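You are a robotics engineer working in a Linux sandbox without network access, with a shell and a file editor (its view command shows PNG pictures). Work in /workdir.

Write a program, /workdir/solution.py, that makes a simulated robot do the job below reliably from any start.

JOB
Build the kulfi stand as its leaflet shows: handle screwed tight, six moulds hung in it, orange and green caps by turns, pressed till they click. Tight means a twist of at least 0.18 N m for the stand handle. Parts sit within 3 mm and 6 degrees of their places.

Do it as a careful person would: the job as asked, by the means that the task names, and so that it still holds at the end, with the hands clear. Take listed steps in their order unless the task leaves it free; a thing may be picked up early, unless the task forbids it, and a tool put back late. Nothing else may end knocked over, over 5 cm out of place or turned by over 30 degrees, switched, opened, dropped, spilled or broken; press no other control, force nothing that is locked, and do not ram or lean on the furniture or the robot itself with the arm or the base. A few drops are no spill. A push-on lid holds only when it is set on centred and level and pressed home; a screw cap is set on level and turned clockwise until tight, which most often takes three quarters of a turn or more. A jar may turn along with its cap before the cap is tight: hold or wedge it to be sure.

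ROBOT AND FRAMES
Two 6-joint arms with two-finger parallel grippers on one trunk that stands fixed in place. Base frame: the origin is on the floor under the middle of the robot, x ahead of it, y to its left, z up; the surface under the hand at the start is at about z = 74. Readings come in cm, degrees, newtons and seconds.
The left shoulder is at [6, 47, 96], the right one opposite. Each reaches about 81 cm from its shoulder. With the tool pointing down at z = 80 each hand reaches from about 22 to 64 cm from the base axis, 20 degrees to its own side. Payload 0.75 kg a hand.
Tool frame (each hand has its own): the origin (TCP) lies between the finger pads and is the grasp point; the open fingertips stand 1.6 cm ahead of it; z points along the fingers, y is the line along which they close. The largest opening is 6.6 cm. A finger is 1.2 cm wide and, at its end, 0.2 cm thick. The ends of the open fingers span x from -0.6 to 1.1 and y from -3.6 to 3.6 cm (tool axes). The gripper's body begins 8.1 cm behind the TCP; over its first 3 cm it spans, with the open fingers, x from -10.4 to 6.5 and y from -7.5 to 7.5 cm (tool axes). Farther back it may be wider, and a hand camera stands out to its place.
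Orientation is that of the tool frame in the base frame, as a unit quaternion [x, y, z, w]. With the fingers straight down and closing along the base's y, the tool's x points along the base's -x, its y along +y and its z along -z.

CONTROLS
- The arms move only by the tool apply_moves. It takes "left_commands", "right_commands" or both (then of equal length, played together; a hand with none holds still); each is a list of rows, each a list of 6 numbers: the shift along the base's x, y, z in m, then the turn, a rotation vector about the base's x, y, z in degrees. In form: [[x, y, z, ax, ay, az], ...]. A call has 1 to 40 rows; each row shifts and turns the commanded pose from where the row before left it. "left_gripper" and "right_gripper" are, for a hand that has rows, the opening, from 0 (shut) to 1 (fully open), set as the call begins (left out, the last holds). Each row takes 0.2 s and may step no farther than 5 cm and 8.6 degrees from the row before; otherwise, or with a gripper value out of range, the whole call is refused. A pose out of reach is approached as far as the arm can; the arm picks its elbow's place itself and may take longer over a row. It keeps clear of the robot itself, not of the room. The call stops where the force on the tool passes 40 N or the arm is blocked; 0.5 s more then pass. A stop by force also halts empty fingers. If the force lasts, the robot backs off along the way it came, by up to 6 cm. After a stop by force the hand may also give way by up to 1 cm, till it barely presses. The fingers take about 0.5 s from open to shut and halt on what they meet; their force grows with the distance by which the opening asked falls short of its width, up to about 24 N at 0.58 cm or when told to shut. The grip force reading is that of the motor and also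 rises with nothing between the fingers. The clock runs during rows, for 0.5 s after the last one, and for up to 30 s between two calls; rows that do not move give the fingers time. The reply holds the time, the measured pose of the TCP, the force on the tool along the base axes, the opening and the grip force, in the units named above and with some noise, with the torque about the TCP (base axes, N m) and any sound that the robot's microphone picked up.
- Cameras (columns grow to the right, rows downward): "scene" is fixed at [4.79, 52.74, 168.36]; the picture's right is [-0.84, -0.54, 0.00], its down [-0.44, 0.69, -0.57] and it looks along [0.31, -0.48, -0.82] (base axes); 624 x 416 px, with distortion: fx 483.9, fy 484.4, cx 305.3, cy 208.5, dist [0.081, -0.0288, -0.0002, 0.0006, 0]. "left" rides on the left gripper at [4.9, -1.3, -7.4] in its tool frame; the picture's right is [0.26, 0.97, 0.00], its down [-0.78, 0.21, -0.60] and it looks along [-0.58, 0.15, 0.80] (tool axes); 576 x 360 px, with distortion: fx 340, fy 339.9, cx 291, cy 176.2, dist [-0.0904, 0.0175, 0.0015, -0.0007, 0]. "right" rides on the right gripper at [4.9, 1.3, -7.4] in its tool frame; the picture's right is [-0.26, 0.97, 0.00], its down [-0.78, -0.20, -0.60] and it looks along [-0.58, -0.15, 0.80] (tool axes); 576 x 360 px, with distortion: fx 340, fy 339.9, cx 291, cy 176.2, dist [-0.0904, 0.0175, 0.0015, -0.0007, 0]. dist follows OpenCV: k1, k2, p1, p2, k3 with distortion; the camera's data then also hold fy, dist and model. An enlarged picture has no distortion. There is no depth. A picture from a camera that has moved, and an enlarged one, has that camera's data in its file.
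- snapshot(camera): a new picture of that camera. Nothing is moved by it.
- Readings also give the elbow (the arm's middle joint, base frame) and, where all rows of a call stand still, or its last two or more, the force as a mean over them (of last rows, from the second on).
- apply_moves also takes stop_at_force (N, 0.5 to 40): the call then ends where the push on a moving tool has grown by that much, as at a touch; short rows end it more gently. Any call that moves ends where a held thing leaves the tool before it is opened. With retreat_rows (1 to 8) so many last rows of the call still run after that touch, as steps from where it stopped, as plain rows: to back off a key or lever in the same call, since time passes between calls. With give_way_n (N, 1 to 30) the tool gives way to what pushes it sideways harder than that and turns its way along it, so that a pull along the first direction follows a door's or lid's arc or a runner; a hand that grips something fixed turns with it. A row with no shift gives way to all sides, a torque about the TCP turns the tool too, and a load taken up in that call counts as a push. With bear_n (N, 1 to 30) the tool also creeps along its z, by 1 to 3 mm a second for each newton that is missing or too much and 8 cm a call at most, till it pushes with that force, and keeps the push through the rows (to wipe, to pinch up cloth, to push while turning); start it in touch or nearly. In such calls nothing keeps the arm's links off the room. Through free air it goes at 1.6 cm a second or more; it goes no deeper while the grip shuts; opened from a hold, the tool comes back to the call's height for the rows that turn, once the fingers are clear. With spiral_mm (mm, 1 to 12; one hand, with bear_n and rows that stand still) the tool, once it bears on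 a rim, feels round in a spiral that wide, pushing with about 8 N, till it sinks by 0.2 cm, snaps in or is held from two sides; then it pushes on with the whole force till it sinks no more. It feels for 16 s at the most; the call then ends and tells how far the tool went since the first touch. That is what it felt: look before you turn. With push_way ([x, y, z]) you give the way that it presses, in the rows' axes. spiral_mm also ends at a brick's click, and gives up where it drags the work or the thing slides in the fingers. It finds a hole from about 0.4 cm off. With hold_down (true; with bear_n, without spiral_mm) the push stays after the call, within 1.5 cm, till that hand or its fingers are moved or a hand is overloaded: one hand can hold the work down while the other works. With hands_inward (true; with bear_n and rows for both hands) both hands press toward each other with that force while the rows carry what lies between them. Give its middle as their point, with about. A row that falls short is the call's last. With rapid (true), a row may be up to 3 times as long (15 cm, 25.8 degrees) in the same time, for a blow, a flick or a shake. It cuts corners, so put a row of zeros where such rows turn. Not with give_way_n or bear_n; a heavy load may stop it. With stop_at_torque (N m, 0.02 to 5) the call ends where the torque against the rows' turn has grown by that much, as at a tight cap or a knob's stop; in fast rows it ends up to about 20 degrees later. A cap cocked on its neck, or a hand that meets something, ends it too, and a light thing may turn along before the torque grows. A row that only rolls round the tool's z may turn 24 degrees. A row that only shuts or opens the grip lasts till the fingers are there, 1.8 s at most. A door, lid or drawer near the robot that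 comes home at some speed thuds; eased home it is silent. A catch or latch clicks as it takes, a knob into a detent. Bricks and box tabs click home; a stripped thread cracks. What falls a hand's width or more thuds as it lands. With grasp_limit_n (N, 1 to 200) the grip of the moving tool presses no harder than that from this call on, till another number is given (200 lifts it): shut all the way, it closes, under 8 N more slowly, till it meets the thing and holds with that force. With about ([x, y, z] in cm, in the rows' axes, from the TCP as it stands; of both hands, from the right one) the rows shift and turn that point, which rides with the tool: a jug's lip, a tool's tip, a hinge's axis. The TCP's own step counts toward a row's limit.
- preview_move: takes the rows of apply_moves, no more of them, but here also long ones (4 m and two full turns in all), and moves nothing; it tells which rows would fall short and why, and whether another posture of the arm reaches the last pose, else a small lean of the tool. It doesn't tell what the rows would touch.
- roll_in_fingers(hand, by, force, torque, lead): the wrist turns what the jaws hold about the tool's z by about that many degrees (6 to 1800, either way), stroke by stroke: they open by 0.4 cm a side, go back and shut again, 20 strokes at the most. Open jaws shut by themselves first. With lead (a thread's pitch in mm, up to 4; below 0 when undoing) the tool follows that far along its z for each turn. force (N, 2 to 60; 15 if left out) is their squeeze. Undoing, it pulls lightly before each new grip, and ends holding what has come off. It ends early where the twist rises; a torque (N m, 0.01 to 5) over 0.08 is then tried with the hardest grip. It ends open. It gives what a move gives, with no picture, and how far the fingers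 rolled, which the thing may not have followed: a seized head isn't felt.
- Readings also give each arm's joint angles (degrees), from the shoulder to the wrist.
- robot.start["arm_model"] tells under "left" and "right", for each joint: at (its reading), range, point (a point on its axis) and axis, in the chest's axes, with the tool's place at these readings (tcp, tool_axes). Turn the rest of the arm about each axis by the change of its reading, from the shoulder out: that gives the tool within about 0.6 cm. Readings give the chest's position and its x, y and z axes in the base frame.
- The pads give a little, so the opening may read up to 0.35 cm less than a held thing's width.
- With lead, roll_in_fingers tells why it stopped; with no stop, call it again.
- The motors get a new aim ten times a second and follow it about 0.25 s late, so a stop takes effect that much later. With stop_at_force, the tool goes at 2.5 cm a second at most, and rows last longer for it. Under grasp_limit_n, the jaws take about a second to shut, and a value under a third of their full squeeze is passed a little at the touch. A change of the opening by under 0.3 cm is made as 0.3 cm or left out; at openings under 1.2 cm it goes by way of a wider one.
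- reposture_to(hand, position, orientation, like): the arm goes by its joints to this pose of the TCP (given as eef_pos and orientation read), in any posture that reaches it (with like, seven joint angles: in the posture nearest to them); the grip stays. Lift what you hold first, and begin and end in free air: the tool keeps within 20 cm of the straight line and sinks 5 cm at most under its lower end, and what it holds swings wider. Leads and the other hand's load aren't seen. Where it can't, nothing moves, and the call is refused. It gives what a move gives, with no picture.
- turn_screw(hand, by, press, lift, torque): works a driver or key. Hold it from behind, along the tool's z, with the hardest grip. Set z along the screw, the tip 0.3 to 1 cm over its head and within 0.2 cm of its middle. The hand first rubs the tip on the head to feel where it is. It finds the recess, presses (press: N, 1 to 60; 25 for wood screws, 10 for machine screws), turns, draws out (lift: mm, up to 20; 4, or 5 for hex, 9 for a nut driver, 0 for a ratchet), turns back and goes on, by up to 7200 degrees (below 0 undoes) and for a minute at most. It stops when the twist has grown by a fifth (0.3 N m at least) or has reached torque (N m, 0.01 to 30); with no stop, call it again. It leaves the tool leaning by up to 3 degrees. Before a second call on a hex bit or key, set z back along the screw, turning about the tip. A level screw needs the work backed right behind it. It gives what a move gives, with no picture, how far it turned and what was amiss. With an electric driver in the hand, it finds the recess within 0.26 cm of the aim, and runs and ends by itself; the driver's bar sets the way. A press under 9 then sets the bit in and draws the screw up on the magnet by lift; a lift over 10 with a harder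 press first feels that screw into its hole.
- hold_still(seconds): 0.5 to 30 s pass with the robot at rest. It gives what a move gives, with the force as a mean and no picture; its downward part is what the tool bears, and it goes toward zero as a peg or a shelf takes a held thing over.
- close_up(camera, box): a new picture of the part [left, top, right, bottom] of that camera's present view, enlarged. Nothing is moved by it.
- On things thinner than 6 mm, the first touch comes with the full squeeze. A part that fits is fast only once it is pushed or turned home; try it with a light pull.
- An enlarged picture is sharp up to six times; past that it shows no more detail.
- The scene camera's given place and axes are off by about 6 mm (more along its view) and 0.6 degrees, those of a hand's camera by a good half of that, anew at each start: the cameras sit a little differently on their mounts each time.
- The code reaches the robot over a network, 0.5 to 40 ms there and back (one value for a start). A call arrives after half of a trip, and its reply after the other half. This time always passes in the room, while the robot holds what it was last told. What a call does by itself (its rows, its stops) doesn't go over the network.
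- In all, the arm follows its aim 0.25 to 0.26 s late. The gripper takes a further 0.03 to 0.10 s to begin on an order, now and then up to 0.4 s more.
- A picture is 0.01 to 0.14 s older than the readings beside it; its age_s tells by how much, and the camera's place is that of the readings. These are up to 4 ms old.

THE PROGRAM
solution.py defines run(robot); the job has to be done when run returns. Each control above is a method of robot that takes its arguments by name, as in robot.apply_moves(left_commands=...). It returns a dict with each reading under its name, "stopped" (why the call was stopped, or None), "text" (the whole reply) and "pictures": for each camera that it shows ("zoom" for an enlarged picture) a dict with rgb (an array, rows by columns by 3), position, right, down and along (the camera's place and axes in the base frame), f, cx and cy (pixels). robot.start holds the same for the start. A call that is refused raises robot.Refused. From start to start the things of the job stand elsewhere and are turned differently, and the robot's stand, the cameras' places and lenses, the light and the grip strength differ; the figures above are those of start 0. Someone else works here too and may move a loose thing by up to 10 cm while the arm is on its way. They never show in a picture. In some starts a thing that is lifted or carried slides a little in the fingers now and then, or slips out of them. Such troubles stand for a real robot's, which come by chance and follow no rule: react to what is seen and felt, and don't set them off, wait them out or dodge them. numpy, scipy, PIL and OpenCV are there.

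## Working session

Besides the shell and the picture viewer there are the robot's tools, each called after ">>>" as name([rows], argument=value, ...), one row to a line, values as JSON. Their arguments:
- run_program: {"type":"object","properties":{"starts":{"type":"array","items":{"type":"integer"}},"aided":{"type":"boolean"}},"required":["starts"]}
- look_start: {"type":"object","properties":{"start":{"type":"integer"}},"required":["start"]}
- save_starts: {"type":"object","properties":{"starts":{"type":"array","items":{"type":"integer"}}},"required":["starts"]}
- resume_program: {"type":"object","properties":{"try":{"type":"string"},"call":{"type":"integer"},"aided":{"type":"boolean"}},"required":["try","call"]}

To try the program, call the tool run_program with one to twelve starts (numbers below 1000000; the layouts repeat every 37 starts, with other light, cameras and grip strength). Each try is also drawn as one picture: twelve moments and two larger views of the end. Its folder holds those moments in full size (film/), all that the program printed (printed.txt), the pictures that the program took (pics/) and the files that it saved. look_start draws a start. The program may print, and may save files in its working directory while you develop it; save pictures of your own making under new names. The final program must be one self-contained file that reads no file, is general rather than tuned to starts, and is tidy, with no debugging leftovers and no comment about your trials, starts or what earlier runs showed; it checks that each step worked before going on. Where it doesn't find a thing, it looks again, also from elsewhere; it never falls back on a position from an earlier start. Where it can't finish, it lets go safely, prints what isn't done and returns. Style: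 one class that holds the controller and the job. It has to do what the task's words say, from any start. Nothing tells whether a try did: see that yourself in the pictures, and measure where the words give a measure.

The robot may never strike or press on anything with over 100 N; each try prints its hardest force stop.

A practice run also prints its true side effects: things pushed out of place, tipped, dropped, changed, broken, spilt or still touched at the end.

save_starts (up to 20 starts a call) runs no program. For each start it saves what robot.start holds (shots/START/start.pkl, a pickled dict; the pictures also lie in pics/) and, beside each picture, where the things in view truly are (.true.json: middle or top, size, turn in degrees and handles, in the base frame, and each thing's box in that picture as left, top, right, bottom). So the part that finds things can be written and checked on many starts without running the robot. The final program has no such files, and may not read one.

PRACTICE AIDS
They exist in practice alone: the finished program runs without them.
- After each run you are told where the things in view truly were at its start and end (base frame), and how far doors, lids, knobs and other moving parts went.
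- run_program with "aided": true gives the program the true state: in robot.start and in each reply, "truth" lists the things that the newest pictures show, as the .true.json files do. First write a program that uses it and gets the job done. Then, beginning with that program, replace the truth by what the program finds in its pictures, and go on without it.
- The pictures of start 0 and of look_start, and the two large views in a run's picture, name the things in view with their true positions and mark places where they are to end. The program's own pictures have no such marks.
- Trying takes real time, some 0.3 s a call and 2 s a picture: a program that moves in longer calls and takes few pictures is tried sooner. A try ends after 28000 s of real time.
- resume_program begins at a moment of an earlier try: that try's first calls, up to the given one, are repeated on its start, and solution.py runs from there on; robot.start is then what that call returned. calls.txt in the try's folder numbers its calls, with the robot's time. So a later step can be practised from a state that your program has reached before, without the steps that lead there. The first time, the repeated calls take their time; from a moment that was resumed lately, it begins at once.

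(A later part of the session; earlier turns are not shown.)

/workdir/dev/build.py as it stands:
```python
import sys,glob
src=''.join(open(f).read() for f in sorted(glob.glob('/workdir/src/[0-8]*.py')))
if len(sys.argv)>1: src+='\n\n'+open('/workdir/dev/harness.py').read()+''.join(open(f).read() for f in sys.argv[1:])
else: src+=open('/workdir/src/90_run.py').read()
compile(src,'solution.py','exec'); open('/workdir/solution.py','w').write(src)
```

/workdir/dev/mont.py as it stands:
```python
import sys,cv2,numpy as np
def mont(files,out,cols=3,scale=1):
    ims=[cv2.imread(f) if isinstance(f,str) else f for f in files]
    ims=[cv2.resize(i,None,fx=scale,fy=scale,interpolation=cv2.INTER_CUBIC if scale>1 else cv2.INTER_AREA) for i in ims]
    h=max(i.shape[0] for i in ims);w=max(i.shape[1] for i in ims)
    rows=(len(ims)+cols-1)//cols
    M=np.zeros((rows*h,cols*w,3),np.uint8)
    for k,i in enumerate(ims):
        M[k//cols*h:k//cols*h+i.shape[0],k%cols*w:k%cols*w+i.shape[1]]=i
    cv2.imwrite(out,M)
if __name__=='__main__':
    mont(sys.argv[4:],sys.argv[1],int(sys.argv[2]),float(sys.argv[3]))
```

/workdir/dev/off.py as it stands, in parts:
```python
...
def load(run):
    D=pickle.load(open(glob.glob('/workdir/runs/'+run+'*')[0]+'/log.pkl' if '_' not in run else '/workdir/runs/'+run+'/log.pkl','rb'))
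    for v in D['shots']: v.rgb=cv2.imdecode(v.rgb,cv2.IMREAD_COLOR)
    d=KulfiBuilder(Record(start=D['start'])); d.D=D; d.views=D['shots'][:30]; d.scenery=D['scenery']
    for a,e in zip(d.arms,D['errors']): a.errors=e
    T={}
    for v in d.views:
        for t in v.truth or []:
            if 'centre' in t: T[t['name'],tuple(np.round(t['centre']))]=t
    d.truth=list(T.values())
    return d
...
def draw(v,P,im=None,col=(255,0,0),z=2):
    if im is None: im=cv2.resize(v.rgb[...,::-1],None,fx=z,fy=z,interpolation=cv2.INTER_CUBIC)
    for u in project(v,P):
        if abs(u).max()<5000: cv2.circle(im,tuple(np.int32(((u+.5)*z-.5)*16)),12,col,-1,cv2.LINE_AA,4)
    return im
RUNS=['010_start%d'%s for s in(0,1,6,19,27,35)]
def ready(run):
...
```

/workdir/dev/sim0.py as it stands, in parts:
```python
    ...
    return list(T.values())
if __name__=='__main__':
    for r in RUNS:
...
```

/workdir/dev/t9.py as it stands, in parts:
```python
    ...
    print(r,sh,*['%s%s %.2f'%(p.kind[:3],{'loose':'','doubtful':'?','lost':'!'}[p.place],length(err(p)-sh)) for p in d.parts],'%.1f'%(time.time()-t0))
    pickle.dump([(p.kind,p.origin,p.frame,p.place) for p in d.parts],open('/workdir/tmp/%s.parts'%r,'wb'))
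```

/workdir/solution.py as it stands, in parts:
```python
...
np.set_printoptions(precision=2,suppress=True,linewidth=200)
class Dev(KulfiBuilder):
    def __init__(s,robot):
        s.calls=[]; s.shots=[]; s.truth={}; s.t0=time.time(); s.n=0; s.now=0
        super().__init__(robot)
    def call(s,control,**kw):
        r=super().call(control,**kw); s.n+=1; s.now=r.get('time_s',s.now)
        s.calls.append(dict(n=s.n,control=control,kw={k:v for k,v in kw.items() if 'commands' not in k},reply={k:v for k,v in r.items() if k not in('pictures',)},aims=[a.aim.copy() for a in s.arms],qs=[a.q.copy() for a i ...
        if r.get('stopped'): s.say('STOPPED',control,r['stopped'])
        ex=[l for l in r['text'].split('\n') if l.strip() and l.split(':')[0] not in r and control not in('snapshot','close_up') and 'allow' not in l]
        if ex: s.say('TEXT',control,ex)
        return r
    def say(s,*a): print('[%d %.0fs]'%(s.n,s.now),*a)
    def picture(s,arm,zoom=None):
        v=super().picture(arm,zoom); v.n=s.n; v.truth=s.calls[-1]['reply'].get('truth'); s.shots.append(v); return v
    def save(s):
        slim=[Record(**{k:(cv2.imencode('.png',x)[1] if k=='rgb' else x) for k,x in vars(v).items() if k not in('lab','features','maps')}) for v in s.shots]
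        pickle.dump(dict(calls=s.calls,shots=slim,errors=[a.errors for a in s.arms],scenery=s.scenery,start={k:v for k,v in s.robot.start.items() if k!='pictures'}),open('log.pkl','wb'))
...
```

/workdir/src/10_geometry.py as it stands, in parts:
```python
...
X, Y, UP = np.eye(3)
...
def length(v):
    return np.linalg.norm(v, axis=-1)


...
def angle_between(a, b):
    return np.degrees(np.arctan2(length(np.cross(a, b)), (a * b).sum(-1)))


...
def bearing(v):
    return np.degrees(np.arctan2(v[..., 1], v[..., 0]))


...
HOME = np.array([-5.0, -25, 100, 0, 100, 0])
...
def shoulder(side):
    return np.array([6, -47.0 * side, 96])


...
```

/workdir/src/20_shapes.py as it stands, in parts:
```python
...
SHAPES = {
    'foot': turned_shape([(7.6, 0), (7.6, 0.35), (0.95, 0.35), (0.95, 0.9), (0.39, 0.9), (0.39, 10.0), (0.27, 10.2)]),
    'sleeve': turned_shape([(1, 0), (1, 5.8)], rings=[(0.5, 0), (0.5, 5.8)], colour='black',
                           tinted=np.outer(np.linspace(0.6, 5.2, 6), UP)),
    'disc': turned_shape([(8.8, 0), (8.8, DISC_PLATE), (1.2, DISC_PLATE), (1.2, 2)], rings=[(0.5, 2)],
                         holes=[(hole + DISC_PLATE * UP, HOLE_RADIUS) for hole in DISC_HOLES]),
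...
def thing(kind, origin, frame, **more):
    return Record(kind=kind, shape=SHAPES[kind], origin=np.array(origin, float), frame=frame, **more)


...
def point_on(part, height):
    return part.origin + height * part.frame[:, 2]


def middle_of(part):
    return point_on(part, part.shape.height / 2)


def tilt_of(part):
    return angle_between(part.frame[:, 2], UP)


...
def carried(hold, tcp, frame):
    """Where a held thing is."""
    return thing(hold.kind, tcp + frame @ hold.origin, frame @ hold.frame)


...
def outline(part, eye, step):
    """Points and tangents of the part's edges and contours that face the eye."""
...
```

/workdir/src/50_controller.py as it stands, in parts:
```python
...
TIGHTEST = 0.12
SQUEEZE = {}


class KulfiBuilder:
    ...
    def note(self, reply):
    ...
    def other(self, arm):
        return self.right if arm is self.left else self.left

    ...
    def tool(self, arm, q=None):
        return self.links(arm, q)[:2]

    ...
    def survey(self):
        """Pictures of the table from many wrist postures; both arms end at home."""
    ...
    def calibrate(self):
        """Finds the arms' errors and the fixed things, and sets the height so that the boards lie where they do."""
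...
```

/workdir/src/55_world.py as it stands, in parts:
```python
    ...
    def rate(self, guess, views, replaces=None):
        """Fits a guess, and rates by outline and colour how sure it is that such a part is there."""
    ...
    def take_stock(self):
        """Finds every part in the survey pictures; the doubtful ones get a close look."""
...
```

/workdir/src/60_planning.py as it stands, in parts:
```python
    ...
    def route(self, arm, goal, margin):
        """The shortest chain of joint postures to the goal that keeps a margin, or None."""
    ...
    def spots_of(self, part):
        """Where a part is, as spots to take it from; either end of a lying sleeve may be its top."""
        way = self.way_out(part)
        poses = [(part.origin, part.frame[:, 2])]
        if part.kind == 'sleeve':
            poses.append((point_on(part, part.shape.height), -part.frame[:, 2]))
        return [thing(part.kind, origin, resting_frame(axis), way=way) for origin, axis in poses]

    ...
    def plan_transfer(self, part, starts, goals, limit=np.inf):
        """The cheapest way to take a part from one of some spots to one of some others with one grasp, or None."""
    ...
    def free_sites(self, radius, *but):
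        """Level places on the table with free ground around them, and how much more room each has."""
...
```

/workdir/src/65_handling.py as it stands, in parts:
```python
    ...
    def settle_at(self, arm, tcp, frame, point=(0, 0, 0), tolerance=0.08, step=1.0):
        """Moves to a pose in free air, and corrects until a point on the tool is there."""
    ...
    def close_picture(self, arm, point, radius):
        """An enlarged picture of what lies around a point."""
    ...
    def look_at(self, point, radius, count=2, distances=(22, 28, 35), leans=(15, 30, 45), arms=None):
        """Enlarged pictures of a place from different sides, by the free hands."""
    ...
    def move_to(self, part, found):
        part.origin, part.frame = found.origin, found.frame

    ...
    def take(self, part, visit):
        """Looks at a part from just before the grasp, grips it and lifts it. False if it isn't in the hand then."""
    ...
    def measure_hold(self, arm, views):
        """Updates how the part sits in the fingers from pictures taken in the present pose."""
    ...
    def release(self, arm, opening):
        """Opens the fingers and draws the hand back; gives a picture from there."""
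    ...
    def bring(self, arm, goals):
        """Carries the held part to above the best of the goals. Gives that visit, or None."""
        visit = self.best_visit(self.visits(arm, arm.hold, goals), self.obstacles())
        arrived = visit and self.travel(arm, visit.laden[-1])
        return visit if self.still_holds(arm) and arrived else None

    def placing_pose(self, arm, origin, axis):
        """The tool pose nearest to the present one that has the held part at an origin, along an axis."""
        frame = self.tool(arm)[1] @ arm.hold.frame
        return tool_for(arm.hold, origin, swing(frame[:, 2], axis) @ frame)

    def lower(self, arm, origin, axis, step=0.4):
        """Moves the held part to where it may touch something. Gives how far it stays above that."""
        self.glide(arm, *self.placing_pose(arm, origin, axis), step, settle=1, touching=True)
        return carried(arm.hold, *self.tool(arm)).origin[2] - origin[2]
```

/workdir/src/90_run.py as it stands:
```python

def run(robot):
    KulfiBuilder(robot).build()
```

```bash
cd /workdir && cat > src/70_job.py <<'E'

    # ------------------------------------------------------------ the job

    def part_named(self, kind):
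        return next(part for part in self.parts if part.kind == kind)

    def fetch(self, part, goals):
        """Gets a part into a hand, held so that it can be put at one of the goals. Gives that arm, or None."""
        for _ in range(4):
            plan = self.plan_transfer(part, self.spots_of(part), goals)
            if plan and self.take(part, plan.take):
                return plan.take.arm
        return None

    def site_goals(self):
        """Places for the foot, the better the nearer both shoulders are."""
        foot = self.part_named('foot')
        sites, spare = self.free_sites(7.8, foot)
        reach = np.sort([length((sites - shoulder(arm.side))[:, :2]) for arm in self.arms], 0)
        cost = 0.1 * reach[1] + 0.5 * np.maximum(reach[0] - 54, 0) + 0.25 * np.maximum(3 - spare, 0) ** 2
        return [thing('foot', sites[k], np.eye(3), way=np.outer([1, 4], UP), cost=cost[k] - cost.min())
                for k in np.argsort(cost)[:1]]

    def set_down(self, arm, goals):
        visit = self.bring(arm, goals)
        if not visit:
            return False
        part, goal = arm.held, visit.spot
        self.measure_hold(arm, [self.picture(arm)])
        self.settle_at(arm, *self.placing_pose(arm, goal.origin + UP, goal.frame[:, 2]), tolerance=0.2)
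        self.lower(arm, goal.origin - 0.15 * UP, goal.frame[:, 2], 0.3)
        view = self.release(arm, visit.opening)
        self.move_to(part, self.rate(part, [view], part))
        return True

    def rod_goal(self, kind):
        foot, seat = self.part_named('foot'), ROD_SEATS[kind]
        way = np.outer(np.linspace(1, foot.shape.height - seat + 4, 4), UP)
        return thing(kind, point_on(foot, seat), np.eye(3), way=way)
E
python3 - <<'E'
p='/workdir/src/50_controller.py'; s=open(p).read()
s=s.replace("SQUEEZE = {}\n","SQUEEZE = {}\nROD_SEATS = {'sleeve': 0.9, 'disc': 6.7, 'handle': 8.7}\n")
open(p,'w').write(s)
E
cat > dev/harness.py <<'E'
import pickle,time,traceback,os,glob
np.set_printoptions(precision=2,suppress=True,linewidth=200)
def slim(v): return Record(**{k:(cv2.imencode('.png',x)[1] if k=='rgb' and x.ndim==3 else x) for k,x in vars(v).items() if k not in('lab','features','maps','free')})
def fat(v): v.rgb=cv2.imdecode(v.rgb,cv2.IMREAD_COLOR); return v
class Packer(pickle.Pickler):
    def persistent_id(s,o):
        for k,v in SHAPES.items():
            if o is v: return k
class Unpacker(pickle.Unpickler):
    def persistent_load(s,k): return SHAPES[k]
def brief(x):
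    if isinstance(x,Record):
        if hasattr(x,'take'): return 'plan(%.2f %s -> %s)'%(x.cost,brief(x.take),brief(x.put))
        if hasattr(x,'laden'): return 'visit(%s lean%.0f tilt%.0f az%.0f c%.2f o%.1f)'%(x.arm.name,angle_between(x.hold.frame[:,2],-UP)*np.sign(x.hold.frame[0,2]),angle_between(x.frame[:,2],-UP),bearing(x.frame[:,0]),x.cost,x.opening)
        if hasattr(x,'side') and hasattr(x,'aim'): return x.name
        if hasattr(x,'rgb'): return 'pic%d'%getattr(x,'n',0)
        if hasattr(x,'kind'): return '%s%s t%.1f'%(x.kind,middle_of(x),tilt_of(x))+''.join(' %s%.2f'%(k[0],getattr(x,k)) for k in('support','rating','doubt') if hasattr(x,k))
    if isinstance(x,(list,tuple)): return '['+', '.join(map(brief,x[:3]))+(' ..%d'%len(x) if len(x)>3 else '')+']'
    if isinstance(x,np.ndarray): return str(x) if x.size<=6 else '*'
    return '%.2f'%x if isinstance(x,float) else str(x)
class Dev(KulfiBuilder):
    def __init__(s,robot):
        s.calls=[]; s.shots=[]; s.t0=time.time(); s.n=0; s.now=robot.start['time_s']; s.depth=0; s.quiet=0; s.latest=[]
        super().__init__(robot)
    def call(s,control,**kw):
        r=super().call(control,**kw); s.n+=1; s.now=r.get('time_s',s.now)
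        s.calls.append(dict(n=s.n,control=control,kw={k:v for k,v in kw.items() if 'commands' not in k},reply={k:v for k,v in r.items() if k not in('pictures','truth')},aims=[a.aim.copy() for a in s.arms],qs=[a.q.copy() for a in s.arms]))
        if r.get('truth') and r.get('pictures'): s.latest=r['truth']
        if r.get('stopped'): s.say('STOPPED',control,r['stopped'])
        ex=[l for l in r['text'].split('\n') if l.strip() and l.split(':')[0] not in r and control not in('snapshot','close_up') and 'allow' not in l and not l.startswith('Moved')]
        if ex: s.say('TEXT',control,ex)
        if r.get('sound'): s.say('SOUND',r['sound'])
        return r
    def say(s,*a): print('[%d %.0fs]'%(s.n,s.now)+' '*s.depth,*[brief(x) for x in a],flush=True)
    def tru(s,p):
        T=[t for t in s.latest if 'centre' in t and p.kind in t['name']]
        return min(T,key=lambda t:length(middle_of(p)-t['centre'])) if T else dict(centre=[np.nan]*3,tilt=np.nan,yaw=np.nan)
    def off(s,p): t=s.tru(p); return 'off%s tilt%s'%(middle_of(p)-t['centre'],t['tilt'])
    def picture(s,arm,zoom=None):
        v=super().picture(arm,zoom); v.n=s.n; v.truth=s.latest
        w=slim(v); w.model=[(p.kind,p.origin.copy(),p.frame.copy(),p.place) for p in s.parts]+[(a.held.kind,*[getattr(carried(a.hold,*s.tool(a)),k) for k in('origin','frame')],'held') for a in s.arms if a.held]
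        s.shots.append(w); return v
    def checkpoint(s,name):
        state={k:v for k,v in vars(s).items() if k not in('robot','calls','shots','views','reply','t0','lenses')}
        state['lenses']={k:slim(v) for k,v in s.lenses.items()}
        if not os.path.exists('views.pkl'): pickle.dump([slim(v) for v in s.views],open('views.pkl','wb'))
        Packer(open('ck_%d_%s.pkl'%(s.n,name),'wb')).dump(state); s.say('CHECKPOINT',name)
    def restore(s):
        if s.now<5: return None
        best=[]
        for f in glob.glob('/workdir/runs/*/ck_*.pkl'):
            if os.path.dirname(f)==os.getcwd(): continue
            try: st=Unpacker(open(f,'rb')).load()
            except Exception: continue
            best.append((abs(st['now']-s.now)+sum(abs(a.q-b.q).sum() for a,b in zip(st['arms'],s.arms))-1e-9*os.path.getmtime(f),f))
        f=min(best)[1]; vars(s).update(Unpacker(open(f,'rb')).load()); s.views=[fat(v) for v in pickle.load(open(os.path.dirname(f)+'/views.pkl','rb'))]
        for v in s.lenses.values(): fat(v)
        s.note(s.robot.start); s.depth=0; s.say('RESTORED',f); return f.split('_')[-1][:-4]
    def save(s):
        pickle.dump(dict(calls=s.calls,shots=s.shots,errors=[a.errors for a in s.arms],scenery=s.scenery,start={k:v for k,v in s.robot.start.items() if k!='pictures'}),open('log.pkl','wb'))
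def traced(name,enter=False):
    def method(s,*a,**kw):
        if enter and not s.quiet: s.say('>',name,*a)
        s.depth+=enter; s.quiet+=name in QUIET
        try: r=getattr(KulfiBuilder,name)(s,*a,**kw)
        finally: s.depth-=enter; s.quiet-=name in QUIET
        if not s.quiet and not(name in FAILS and r): s.say(name,*([] if enter or name in BARE else a),'=',r,*([s.off(r)] if isinstance(r,Record) and hasattr(r,'support') else []))
        return r
    if hasattr(KulfiBuilder,name): setattr(Dev,name,method)
QUIET=('take_stock','candidates','plan_detour'); FAILS=('travel','glide','settle_at','still_holds'); BARE=('rate','measure_hold','plan_transfer','lift','bring')
for n in ('rate','measure_hold','plan_transfer','lift','bring','lower','look_at','release','plan_detour')+FAILS+QUIET: traced(n)
for n in ('take','fetch','set_down'): traced(n,True)
def run(robot):
    d=Dev(robot)
    try: experiment(d)
    except Exception: print(traceback.format_exc())
    d.say('real %.0f s, cpu %.0f s'%(time.time()-d.t0,time.process_time())); d.save(); print('\n'*3000)
E
cat > dev/x3.py <<'E'
def state(d,arm): return 'tcp%s gap%.2f grip%.1f F%s T%s'%(d.tool(arm)[0],arm.gap,d.calls[-1]['reply'].get(arm.name+'_gripper_force',np.nan),arm.force,d.reply[arm.name+'_ft_torque'])
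def measure_foot(d,arm):
    foot=d.part_named('foot'); V=d.look_at(point_on(foot,5),10,arms=[arm]); f=d.rate(foot,V,foot); d.move_to(foot,f)
def thread(d,kind):
    part=d.part_named(kind); foot=d.part_named('foot')
    arm=d.fetch(part,[d.rod_goal(kind)])
    if not arm: return
    d.say(state(d,arm),'hold',arm.hold.origin,arm.hold.frame[:,2]); d.measure_hold(arm,[d.picture(arm)]); d.say('hold',arm.hold.origin,arm.hold.frame[:,2])
    goal=d.rod_goal(kind); visit=d.bring(arm,[goal])
    if not visit: return
    d.measure_hold(arm,[d.picture(arm)]); d.say('hold',arm.hold.origin,arm.hold.frame[:,2],'foot',d.off(foot))
    tip=point_on(foot,10.2)
    d.settle_at(arm,*d.placing_pose(arm,tip+1.0*UP,UP),point=arm.hold.origin)
    V=d.look_at(tip,5,1,(30,36,44),(55,65),[d.other(arm)]); c=carried(arm.hold,*d.tool(arm))
    d.say('hover',c.origin-tip,'held',d.off(c),'foot',d.off(foot)); d.checkpoint('hover'+kind)
    d.lower(arm,tip-0.8*UP,UP,0.25); d.say(state(d,arm)); d.close_picture(d.other(arm),tip,5)
    if carried(arm.hold,*d.tool(arm)).origin[2]>tip[2]-0.45: d.say('blocked'); return arm
    for z in np.arange(tip[2]-2,goal.origin[2],-1.5):
        r=d.lower(arm,np.r_[tip[:2],z],UP); d.say(state(d,arm))
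        if r>0.5: return arm
    d.lower(arm,goal.origin-0.2*UP,UP,0.3); d.say(state(d,arm))
    d.release(arm,visit.opening); d.say(d.off(part),d.off(foot)); d.close_picture(d.other(arm),tip,8); part.place='fitted'
    return arm
def experiment(d):
    at=d.restore()
    if not at:
        d.survey(); d.calibrate(); d.take_stock(); d.checkpoint('stock')
    foot=d.part_named('foot'); goals=d.site_goals(); d.say(goals)
    arm=d.fetch(foot,goals); d.say(state(d,arm)); d.set_down(arm,goals); foot.place='fitted'
    measure_foot(d,d.right); measure_foot(d,d.left); d.checkpoint('foot')
    for kind in('sleeve','disc','handle'):
        arm=thread(d,kind)
        if not arm or arm.held: return
        d.checkpoint(kind)
E
python3 dev/build.py dev/x3.py; cat > dev/t10.py <<'E'
from off import *
def stocked(r):
    d=ready(r); d.table_edge.origin[2]=74; d.parts=[thing(k,o,f,place=p) for k,o,f,p in pickle.load(open('/workdir/tmp/%s.parts'%r,'rb'))]
    for a in d.arms: a.q=HOME.copy()
    return d
H=open('/workdir/dev/harness.py').read(); exec(H[H.index('def brief'):H.index('class Dev')])
if __name__=='__main__':
  for r in RUNS if len(sys.argv)<2 else sys.argv[1:]:
    d=stocked(r); t0=time.time(); foot=d.part_named('foot'); G=d.site_goals()
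    print(r,G[0].origin,[length((G[0].origin-shoulder(s))[:2]).round() for s in(-1,1)])
    p=d.plan_transfer(foot,d.spots_of(foot),G); print('  foot',brief(p),'%.1f'%(time.time()-t0)); d.move_to(foot,G[0])
    for k in ('sleeve','disc','handle'):
        t0=time.time(); part=d.part_named(k); g=d.rod_goal(k); p=d.plan_transfer(part,d.spots_of(part),[g]); t1=time.time()
        R=p and d.route(p.take.arm,p.take.empty[-1],2.2)
        print('  ',brief(part),int(bearing(part.frame[:,2])),brief(p),'%.1f %.1f'%(t1-t0,time.time()-t1),R is not None and len(R)); d.move_to(part,g)
E
cd dev; python3 t10.py
```

```text
010_start0 [33.54 -0.91 74.  ] [np.float64(55.0), np.float64(54.0)]
  foot plan(0.77 visit(right lean-20 tilt20 az-135 c0.27 o2.4) -> visit(right lean-20 tilt20 az-120 c0.26 o2.4)) 0.1
   sleeve[33.45 34.07 77.85] t0.2 108 plan(0.20 visit(left lean-0 tilt0 az153 c0.09 o3.6) -> visit(left lean-0 tilt0 az120 c0.11 o3.6)) 0.1 0.1 2
   disc[ 56.2  -29.76  75.96] t0.4 -91 plan(2.20 visit(right lean-0 tilt0 az-151 c1.09 o4.0) -> visit(right lean-0 tilt0 az-120 c1.10 o4.0)) 1.8 0.1 2
   handle[51.57 48.36 77.75] t1.2 -88 plan(0.22 visit(left lean-0 tilt1 az-133 c0.10 o4.6) -> visit(left lean-0 tilt0 az60 c0.12 o4.6)) 0.1 0.1 2
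010_start1 [28.24  0.04 74.  ] [np.float64(52.0), np.float64(52.0)]
  foot plan(0.20 visit(right lean-0 tilt0 az-123 c0.10 o2.4) -> visit(right lean-0 tilt0 az-105 c0.11 o2.4)) 0.1
   sleeve[55.71  7.81 77.01] t0.6 172 plan(1.02 visit(left lean-20 tilt21 az142 c0.51 o3.6) -> visit(left lean-20 tilt20 az120 c0.27 o3.6)) 0.1 0.1 2
   disc[ 50.87 -34.64  76.08] t1.0 36 plan(2.20 visit(right lean-0 tilt1 az-158 c1.09 o4.0) -> visit(right lean-0 tilt0 az-105 c1.11 o4.0)) 2.1 0.1 2
   handle[24.03 17.87 75.98] t93.5 -144 plan(1.67 visit(left lean50 tilt44 az-145 c0.54 o4.6) -> visit(left lean50 tilt50 az-135 c0.52 o4.6)) 0.1 0.1 2
010_start6 [32.65 -0.13 74.  ] [np.float64(54.0), np.float64(54.0)]
  foot plan(0.78 visit(right lean-20 tilt20 az-132 c0.27 o2.4) -> visit(right lean-20 tilt20 az-120 c0.27 o2.4)) 0.0
   sleeve[45.43 38.92 77.45] t1.6 178 plan(0.20 visit(left lean-0 tilt2 az163 c0.09 o3.6) -> visit(left lean-0 tilt0 az120 c0.11 o3.6)) 0.1 0.1 2
   disc[ 52.96 -29.36  76.08] t0.5 78 plan(2.20 visit(right lean-0 tilt1 az-162 c1.09 o4.0) -> visit(right lean-0 tilt0 az-120 c1.11 o4.0)) 2.1 0.1 2
   handle[31.29 24.59 75.91] t86.9 16 plan(5.72 visit(left lean-100 tilt13 az-163 c3.34 o4.6) -> visit(left lean-100 tilt100 az0 c1.17 o4.6)) 0.2 0.1 2
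010_start19 [48.68 -8.44 74.  ] [np.float64(70.0), np.float64(58.0)]
  foot plan(1.12 visit(right lean-30 tilt30 az-142 c0.41 o2.4) -> visit(right lean-30 tilt30 az-135 c0.35 o2.4)) 0.0
   sleeve[42.64  6.35 75.1 ] t89.8 24 plan(3.00 visit(right lean-50 tilt40 az25 c1.64 o3.6) -> visit(right lean-50 tilt50 az-75 c0.56 o3.6)) 0.2 0.1 2
   disc[ 68.53 -35.5   75.86] t0.5 164 plan(4.30 visit(right lean20 tilt20 az-15 c2.58 o4.0) -> visit(right lean20 tilt20 az105 c1.48 o4.0)) 1.0 0.1 2
   handle[49.39  8.8  75.89] t93.2 -87 plan(8.22 visit(left lean-90 tilt15 az92 c4.58 o3.7) -> visit(left lean-90 tilt90 az-90 c2.56 o4.6)) 0.1 0.1 2
010_start27 [38.04  6.26 74.  ] [np.float64(52.0), np.float64(62.0)]
  foot plan(1.06 visit(left lean-20 tilt20 az145 c0.56 o2.4) -> visit(left lean-20 tilt20 az120 c0.26 o2.4)) 0.0
   sleeve[68.95 49.6  77.2 ] t0.6 -149 plan(0.85 visit(left lean-20 tilt21 az-180 c0.34 o3.6) -> visit(left lean-20 tilt20 az120 c0.27 o3.6)) 0.1 0.1 2
   disc[ 58.06 -20.21  75.87] t0.2 165 plan(3.27 visit(right lean20 tilt20 az-15 c1.42 o4.0) -> visit(right lean20 tilt20 az30 c1.61 o4.0)) 0.9 0.1 2
   handle[40.07 21.8  76.08] t92.4 -33 plan(2.96 visit(left lean-100 tilt8 az146 c0.31 o4.6) -> visit(left lean-100 tilt100 az0 c1.45 o4.6)) 0.1 0.1 2
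010_start35 [38.31 -4.79 74.  ] [np.float64(61.0), np.float64(53.0)]
  foot plan(0.49 visit(right lean-10 tilt10 az-142 c0.19 o2.4) -> visit(right lean-10 tilt10 az-120 c0.18 o2.4)) 0.0
   sleeve[38.49 27.8  77.7 ] t0.9 144 plan(0.81 visit(left lean20 tilt19 az144 c0.23 o3.6) -> visit(left lean20 tilt20 az-90 c0.34 o3.6)) 0.1 0.1 2
   disc[ 62.94 -42.88  75.87] t1.5 178 plan(2.49 visit(right lean-0 tilt2 az43 c1.39 o4.0) -> visit(right lean-0 tilt0 az-135 c1.10 o4.0)) 1.7 0.1 2
   handle[31.65 17.12 75.28] t87.4 83 None 0.1 0.0 False
```

>>> run_program(starts=[1,27], aided=true)

```text
start 1: the program ran to its end; ended at 229 s after 146 calls; force stops 0; side effects: none; picture: runs/011_start1/film.png
truly, at the start (base frame, cm): kulfi stand foot middle [34.2, -8.6, 79.1], turned 2.0 degrees; black sleeve middle [55.6, 7.4, 76.9], turned -61.0 degrees; holed disc middle [50.5, -35.1, 75.8], turned -88.0 degrees; kulfi mould middle [41.4, 32.8, 79.1], turned 159.0 degrees; kulfi mould middle [45.0, 25.0, 79.5], turned 90.0 degrees; kulfi mould middle [53.0, 25.0, 79.5], turned 90.0 degrees; kulfi mould middle [28.3, 22.6, 79.1], turned 53.0 degrees; kulfi mould middle [45.0, 17.0, 79.5], turned 90.0 degrees; kulfi mould middle [53.0, 17.0, 79.5], turned 90.0 degrees; stand handle middle [24.0, 17.6, 75.7], turned 129.0 degrees; orange cap middle [24.5, -25.7, 75.3], turned -92.0 degrees; green cap middle [26.6, -46.3, 75.5], turned 120.0 degrees; orange cap middle [25.3, -35.6, 75.4], turned 98.0 degrees; green cap middle [31.2, -21.7, 75.3], turned 5.0 degrees; orange cap middle [37.0, -35.4, 75.6], turned 92.0 degrees; green cap middle [37.2, -43.2, 75.6], turned 92.0 degrees
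truly, at the end (base frame, cm): kulfi stand foot middle [28.1, -0.3, 79.1], turned 19.0 degrees; holed disc middle [28.1, -0.3, 82.0], turned -15.0 degrees; kulfi mould middle [41.4, 32.8, 79.1], turned 159.0 degrees; kulfi mould middle [45.0, 25.0, 79.5], turned 90.0 degrees; kulfi mould middle [53.0, 25.0, 79.5], turned 90.0 degrees; kulfi mould middle [28.3, 22.6, 79.1], turned 53.0 degrees; kulfi mould middle [45.0, 17.0, 79.5], turned 90.0 degrees; kulfi mould middle [53.0, 17.0, 79.5], turned 90.0 degrees; stand handle middle [24.0, 17.6, 75.7], turned 129.0 degrees; orange cap middle [24.5, -25.7, 75.3], turned -92.0 degrees; green cap middle [26.6, -46.3, 75.5], turned 120.0 degrees; orange cap middle [25.3, -35.6, 75.4], turned 98.0 degrees; green cap middle [31.2, -21.7, 75.3], turned 5.0 degrees; orange cap middle [37.0, -35.4, 75.6], turned 92.0 degrees; green cap middle [37.2, -43.2, 75.6], turned 92.0 degrees; mould board middle [40.5, 21.0, 77.4], turned -90.0 degrees

start 27: the program ran to its end; ended at 166 s after 103 calls; force stops 0; side effects: kulfi sleeve is still touched; picture: runs/011_start27/film.png
truly, at the start (base frame, cm): kulfi stand foot middle [58.2, 9.8, 79.1], turned 35.0 degrees; black sleeve middle [68.9, 49.8, 76.9], turned 80.0 degrees; holed disc middle [58.0, -20.0, 75.8], turned -90.0 degrees; kulfi mould middle [45.8, 39.7, 79.5], turned 90.0 degrees; kulfi mould middle [53.8, 39.7, 79.5], turned 90.0 degrees; kulfi mould middle [70.1, 40.9, 76.0], turned -98.0 degrees; kulfi mould middle [50.1, 24.8, 79.1], turned -166.0 degrees; kulfi mould middle [53.8, 31.7, 79.5], turned 90.0 degrees; kulfi mould middle [62.3, 25.4, 79.1], turned 135.0 degrees; stand handle middle [40.0, 22.0, 75.7], turned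 -33.0 degrees; orange cap middle [37.1, -6.8, 75.4], turned 114.0 degrees; green cap middle [34.6, -30.3, 75.6], turned 114.0 degrees; orange cap middle [32.0, -16.0, 75.3], turned 57.0 degrees; green cap middle [50.6, -6.7, 75.4], turned 85.0 degrees; orange cap middle [44.5, -20.0, 75.6], turned 90.0 degrees; green cap middle [44.5, -27.8, 75.6], turned 90.0 degrees
truly, at the end (base frame, cm): kulfi stand foot middle [38.1, 6.2, 79.1], turned 24.0 degrees; black sleeve middle [38.2, 6.0, 87.0], turned 43.0 degrees; holed disc middle [58.0, -20.0, 75.8], turned -90.0 degrees; kulfi mould middle [45.8, 39.7, 79.5], turned 90.0 degrees; kulfi mould middle [53.8, 39.7, 79.5], turned 90.0 degrees; kulfi mould middle [70.1, 40.9, 76.0], turned -98.0 degrees; kulfi mould middle [50.1, 24.8, 79.1], turned -166.0 degrees; kulfi mould middle [53.8, 31.7, 79.5], turned 90.0 degrees; kulfi mould middle [62.3, 25.4, 79.1], turned 135.0 degrees; stand handle middle [40.0, 22.0, 75.7], turned -33.0 degrees; orange cap middle [37.1, -6.8, 75.4], turned 114.0 degrees; green cap middle [34.6, -30.3, 75.6], turned 114.0 degrees; orange cap middle [32.0, -16.0, 75.3], turned 57.0 degrees; green cap middle [50.6, -6.7, 75.4], turned 85.0 degrees; orange cap middle [44.5, -20.0, 75.6], turned 90.0 degrees; green cap middle [44.5, -27.8, 75.6], turned 90.0 degrees
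```

```bash
cd /workdir; cat > p <<'E'
#!/bin/bash
# p START [RUN]: printed text of the latest run of a start
d=$(ls -d /workdir/runs/${2:-*}_start$1 | tail -1); echo $d; grep -v '^$' $d/printed.txt | cut -c1-${W:-220}
E
chmod +x p; ./p 1
```

```text
/workdir/runs/011_start1
[66 84s] take_stock = None
[66 84s] CHECKPOINT stock
[66 84s] [foot[28.25  0.03 79.1 ] t0.0]
[66 84s] > fetch foot[34.5  -8.22 79.54] t0.4 [foot[28.25  0.03 79.1 ] t0.0]
[66 84s]  plan_transfer = plan(0.20 visit(right lean-0 tilt0 az-122 c0.10 o2.4) -> visit(right lean-0 tilt0 az-105 c0.11 o2.4))
[66 84s]  > take foot[34.5  -8.22 79.54] t0.4 visit(right lean-0 tilt0 az-122 c0.10 o2.4)
[69 120s]   rate = foot[34.43 -8.26 79.6 ] t0.4 s0.81 r1.83 d0.05 off[0.23 0.34 0.5 ] tilt0
[71 121s]   rate = foot[34.44 -8.25 79.58] t0.4 s0.76 r1.77 d0.03 off[0.24 0.35 0.48] tilt0
[75 127s]   lift = True
[75 127s]  take = True
[75 127s] fetch = right
[75 127s] tcp[34.53 -8.37 86.29] gap0.76 grip33.1 F[  0.7   1.4 -12.3] T[0.17, -0.16, 0.04]
[75 127s] > set_down right [foot[28.25  0.03 79.1 ] t0.0]
[76 129s]  bring = visit(right lean0 tilt0 az-105 c0.11 o2.4)
[77 129s]  measure_hold = foot[27.91 -0.21 82.24] t1.0 s0.82 d0.05 off[0.21 0.39 0.44] tilt1
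[81 134s]  lower right [28.25  0.03 73.85] [0. 0. 1.] 0.30 = 0.66
[85 138s]  release right 2.40 = pic85
[85 138s]  rate = foot[28.22  0.02 79.58] t0.5 s0.82 r1.87 d0.05 off[0.12 0.32 0.48] tilt0
[85 138s] set_down = True
[85 138s] look_at [28.22  0.02 79.48] 10 = []
[85 138s] rate = foot[28.22  0.02 79.58] t0.5 s0.00 r0.00 dinf off[0.12 0.32 0.48] tilt0
[85 138s] look_at [28.22  0.02 79.48] 10 = []
[85 138s] rate = foot[28.22  0.02 79.58] t0.5 s0.00 r0.00 dinf off[0.12 0.32 0.48] tilt0
[85 138s] CHECKPOINT foot
[85 138s] > fetch sleeve[55.73  7.79 77.  ] t0.5 [sleeve[28.19  0.02 78.28] t0.0]
[85 138s]  plan_transfer = plan(1.06 visit(left lean-20 tilt20 az148 c0.55 o3.6) -> visit(left lean-20 tilt20 az120 c0.27 o3.6))
[85 138s]  > take sleeve[55.73  7.79 77.  ] t0.5 visit(left lean-20 tilt20 az148 c0.55 o3.6)
[88 145s]   rate = sleeve[55.92  7.75 76.76] t0.2 s0.84 r1.38 d0.11 off[ 0.32  0.35 -0.14] tilt0
[90 146s]   rate = sleeve[55.9   7.75 76.78] t0.1 s0.84 r1.46 d0.05 off[ 0.3   0.35 -0.12] tilt0
[94 152s]   lift = True
[94 152s]  take = True
[94 152s] fetch = left
[94 152s] tcp[56.27  7.81 84.03] gap1.89 grip33.0 F[-2.3  1.2 -2.8] T[-0.07, -0.12, 0.02] hold [ 2.23 -0.    5.16] [-0.35  0.   -0.94]
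[95 152s] measure_hold = sleeve[56.07  7.95 81.46] t0.4 s0.83 d0.05 off[ 0.27  0.45 -0.04] tilt0
[95 152s] hold [ 2.12 -0.01  5.05] [-0.35  0.01 -0.94]
[97 160s] bring = visit(left lean-20 tilt20 az120 c0.28 o3.6)
[98 160s] measure_hold = sleeve[28.17 -0.01 91.52] t0.3 s0.87 d0.05 off[0.37 0.19 0.02] tilt0
[98 160s] hold [ 2.12 -0.02  5.05] [-0.35  0.01 -0.94] foot off[0.12 0.32 0.48] tilt0
[100 163s] look_at [28.26  0.02 84.68] 5 1 [30, 36, 44] [55, 65] [right] = []
[100 163s] hover [-0.02  0.01  0.91] held off[ 0.45  0.22 -3.01] tilt0 foot off[0.12 0.32 0.48] tilt0
[100 163s] CHECKPOINT hoversleeve
[101 165s] lower left [28.26  0.02 83.88] [0. 0. 1.] 0.25 = 0.21
[101 165s] tcp[28.32 -0.27 89.56] gap1.89 grip32.3 F[ 0.6 -0.9  3.9] T[0.14, 0.07, 0.01]
[103 166s] lower left [28.26  0.02 82.68] [0. 0. 1.] = 0.15
[103 166s] tcp[28.38 -0.23 88.3 ] gap1.89 grip32.7 F[ 1.  -2.3  1.8] T[0.08, 0.04, 0.0]
[104 168s] lower left [28.26  0.02 81.18] [0. 0. 1.] = 0.26
[104 168s] tcp[28.4  -0.25 86.91] gap1.89 grip33.0 F[ 1.6 -2.6  3.2] T[0.11, 0.05, 0.01]
[105 170s] lower left [28.26  0.02 79.68] [0. 0. 1.] = 0.19
[105 170s] tcp[28.41 -0.26 85.34] gap1.89 grip32.8 F[ 1.4 -2.3  2.5] T[0.17, 0.02, -0.01]
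[106 171s] lower left [28.26  0.02 78.18] [0. 0. 1.] = 0.36
[106 171s] tcp[28.41 -0.28 84.01] gap1.89 grip33.0 F[ 2.7 -2.8  3.2] T[0.12, 0.08, 0.03]
[107 173s] lower left [28.26  0.02 76.68] [0. 0. 1.] = 0.30
[107 173s] tcp[28.43 -0.31 82.45] gap1.89 grip33.2 F[ 1.2 -1.8  3.3] T[0.11, 0.08, 0.0]
[108 175s] lower left [28.19  0.02 75.18] [0. 0. 1.] 0.30 = 0.34
[108 175s] tcp[28.42 -0.3  81.  ] gap1.89 grip32.8 F[1.1 0.2 2.7] T[-0.13, -0.04, -0.02]
[112 179s] release left 3.60 = pic112
[112 179s] off[0.26 0.29 0.32] tilt0 off[0.12 0.32 0.48] tilt0
[113 179s] CHECKPOINT sleeve
[113 179s] > fetch disc[ 50.87 -34.66  76.07] t1.0 [disc[28.23  0.02 82.18] t0.0]
[113 179s]  plan_transfer = plan(2.20 visit(right lean-0 tilt1 az-164 c1.09 o4.0) -> visit(right lean-0 tilt0 az-105 c1.11 o4.0))
[113 179s]  > take disc[ 50.87 -34.66  76.07] t1.0 visit(right lean-0 tilt1 az-164 c1.09 o4.0)
[116 185s]   rate = disc[ 50.82 -34.65  76.13] t0.5 s0.73 r1.66 d0.03 off[0.32 0.45 0.33] tilt0
[118 187s]   rate = disc[ 50.81 -34.63  76.14] t0.6 s0.73 r1.70 d0.02 off[0.31 0.47 0.34] tilt0
[122 193s]   lift = True
[122 193s]  take = True
[122 193s] fetch = right
[122 193s] tcp[ 50.96 -34.57  81.26] gap2.30 grip33.1 F[ 0.4  0.3 -5.2] T[0.01, -0.19, 0.03] hold [0.33 0.   2.05] [ 0.  0. -1.]
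[123 193s] measure_hold = disc[ 50.68 -34.65  80.13] t0.1 s0.36 d0.07 off[0.38 0.45 0.23] tilt0
[123 193s] hold [ 0.25 -0.01  2.14] [ 0.02  0.   -1.  ]
[125 203s] bring = visit(right lean1 tilt1 az-90 c2.34 o4.0)
[126 203s] measure_hold = disc[28.14  0.02 89.65] t0.3 s0.39 d0.07 off[0.24 0.42 0.35] tilt1
[126 203s] hold [ 0.25 -0.03  2.22] [ 0.02  0.01 -1.  ] foot off[0.12 0.32 0.48] tilt0
[127 205s] look_at [28.26  0.02 84.68] 5 1 [30, 36, 44] [55, 65] [left] = []
[127 205s] hover [-0.    0.01  1.13] held off[ 0.36  0.43 -2.49] tilt1 foot off[0.12 0.32 0.48] tilt0
[127 205s] CHECKPOINT hoverdisc
[128 207s] lower right [28.26  0.02 83.88] [0. 0. 1.] 0.25 = 0.14
[128 207s] tcp[28.3   0.27 86.23] gap2.30 grip32.2 F[ 1.   1.  -0.2] T[-0.16, 0.07, -0.02]
[130 209s] lower right [28.26  0.02 82.68] [0. 0. 1.] = 0.23
[130 209s] tcp[28.29  0.26 85.13] gap2.30 grip32.9 F[ 0.2 -1.8  2.7] T[-0.13, 0.1, 0.01]
[131 211s] lower right [28.23  0.02 80.98] [0. 0. 1.] 0.30 = 0.33
[131 211s] tcp[28.28  0.33 83.52] gap2.30 grip32.8 F[ 0.  -0.6  5.3] T[-0.19, 0.12, 0.0]
[135 215s] release right 4.00 = pic135
[135 215s] off[0.19 0.33 0.31] tilt0 off[0.12 0.32 0.48] tilt0
[136 215s] CHECKPOINT disc
[136 215s] > fetch handle[24.05 17.85 76.02] t93.8 [handle[28.25  0.02 87.35] t0.0]
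[136 215s]  plan_transfer = plan(1.74 visit(left lean40 tilt54 az-145 c0.82 o4.1) -> visit(left lean40 tilt40 az-150 c0.44 o4.6))
[136 215s]  > take handle[24.05 17.85 76.02] t93.8 visit(left lean40 tilt54 az-145 c0.82 o4.1)
[140 225s]   rate = handle[24.01 17.84 75.81] t67.7 s0.24 r0.00 d0.36 off[0.01 0.24 0.11] tilt94
[140 225s]  take = False
[140 225s]  plan_transfer = plan(1.74 visit(left lean40 tilt54 az-145 c0.82 o4.1) -> visit(left lean40 tilt40 az-150 c0.44 o4.6))
[140 225s]  > take handle[24.05 17.85 76.02] t93.8 visit(left lean40 tilt54 az-145 c0.82 o4.1)
[142 226s]   rate = handle[24.   17.92 76.08] t94.4 s0.00 r0.01 d0.37 off[-0.    0.32  0.38] tilt94
[142 226s]  take = False
[142 226s]  plan_transfer = plan(1.74 visit(left lean40 tilt54 az-145 c0.82 o4.1) -> visit(left lean40 tilt40 az-150 c0.44 o4.6))
[142 226s]  > take handle[24.05 17.85 76.02] t93.8 visit(left lean40 tilt54 az-145 c0.82 o4.1)
[144 228s]   rate = handle[24.34 17.67 76.15] t68.4 s0.20 r0.40 d0.36 off[0.34 0.07 0.45] tilt94
[144 228s]  take = False
[144 228s]  plan_transfer = plan(1.74 visit(left lean40 tilt54 az-145 c0.82 o4.1) -> visit(left lean40 tilt40 az-150 c0.44 o4.6))
[144 228s]  > take handle[24.05 17.85 76.02] t93.8 visit(left lean40 tilt54 az-145 c0.82 o4.1)
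[146 229s]   rate = handle[24.03 17.86 76.  ] t93.6 s0.00 r0.00 d0.39 off[0.03 0.26 0.3 ] tilt94
[146 229s]  take = False
[146 229s] fetch = None
[146 229s] real 229 s, cpu 48 s
```

```bash
cd /workdir; cat > dev/v.py <<'E'
# v.py RUN_or_START n n ... : pictures with the model drawn in (suffix r = raw)
from off import *
import os
def log(run):
    d=sorted(glob.glob('/workdir/runs/*_start'+run if '_' not in run else '/workdir/runs/'+run))[-1]
    D=pickle.load(open(d+'/log.pkl','rb')); D['by']={v.n:v for v in D['shots']}; D['dir']=d; return D
def shot(D,n):
    v=D['by'][n]
    if v.rgb.ndim<3: v.rgb=cv2.imdecode(v.rgb,cv2.IMREAD_COLOR)
    return v
def overlay(v,parts,z=1):
    im=cv2.resize(v.rgb[...,::-1],None,fx=z,fy=z,interpolation=cv2.INTER_CUBIC)
    for p in parts:
        if ((middle_of(p)-v.eye)@v.frame[:,2])>3: draw(v,outline(p,v.eye,.35)[0],im,(255,0,255) if getattr(p,'place','')=='held' else (255,0,0),z)
    return im
if __name__=='__main__':
    if os.path.exists('/workdir/tmp/a.png'): os.remove('/workdir/tmp/a.png')
    D=log(sys.argv[1]); ims=[]
    for a in sys.argv[2:]:
        v=shot(D,int(a.rstrip('r'))); z=(1 if len(sys.argv)>4 else 1.5)*576/v.rgb.shape[1] if len(sys.argv)>3 else 1152/v.rgb.shape[1]
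        im=overlay(v,[] if a[-1]=='r' else [thing(k,o,f,place=p) for k,o,f,p in v.model if p not in('hand','lost')],z); cv2.putText(im,a,(5,20),0,.6,(0,255,0),2); ims.append(im)
    mont(ims,'/workdir/tmp/a.png',1 if len(ims)==1 else 2 if len(ims)<=4 else 3)
E
python3 dev/v.py 1 140 98 126 135; ./p 27 | tail -22
```

```text
[84 138s] CHECKPOINT foot
[84 138s] > fetch sleeve[68.95 49.59 77.17] t0.5 [sleeve[38.11  5.84 78.21] t0.0]
[84 138s]  plan_transfer = plan(0.88 visit(left lean-20 tilt21 az-171 c0.37 o3.6) -> visit(left lean-20 tilt20 az135 c0.27 o3.6))
[84 138s]  > take sleeve[68.95 49.59 77.17] t0.5 visit(left lean-20 tilt21 az-171 c0.37 o3.6)
[87 144s]   rate = sleeve[69.07 49.66 76.98] t0.6 s0.85 r1.38 d0.11 off[ 0.17 -0.14  0.08] tilt0
[89 146s]   rate = sleeve[69.02 49.64 77.06] t0.3 s0.81 r1.41 d0.05 off[ 0.12 -0.16  0.16] tilt0
[93 152s]   lift = True
[93 152s]  take = True
[93 152s] fetch = left
[93 152s] tcp[69.16 49.82 84.29] gap1.86 grip28.1 F[-0.9  0.7 -3.3] T[0.02, -0.09, 0.0] hold [ 2.07 -0.    5.19] [-0.34  0.   -0.94]
[94 152s] measure_hold = sleeve[69.08 49.79 81.7 ] t0.6 s0.89 d0.05 off[ 0.08 -0.21  0.3 ] tilt1
[94 152s] hold [ 2.01 -0.05  5.11] [-0.35  0.01 -0.94]
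[95 158s] bring = visit(left lean-21 tilt21 az150 c0.28 o3.6)
[96 158s] measure_hold = sleeve[38.11  5.99 91.53] t0.3 s0.86 d0.06 off[ 0.01 -0.31  0.33] tilt0
[96 158s] hold [ 1.99 -0.06  5.1 ] [-0.35  0.02 -0.94] foot off[ 0.05 -0.39  0.41] tilt0
[101 163s] look_at [38.19  5.76 84.61] 5 1 [30, 36, 44] [55, 65] [right] = []
[101 163s] hover [0.   0.03 1.07] held off[ 0.09 -0.51 -2.62] tilt0 foot off[ 0.05 -0.39  0.41] tilt0
[101 163s] CHECKPOINT hoversleeve
[102 166s] lower left [38.19  5.76 83.81] [0. 0. 1.] 0.25 = 0.59
[102 166s] tcp[38.35  5.59 89.87] gap1.86 grip28.9 F[-0.3  1.6  7.5] T[0.19, 0.1, 0.06]
[103 166s] blocked
[103 166s] real 157 s, cpu 43 s
```

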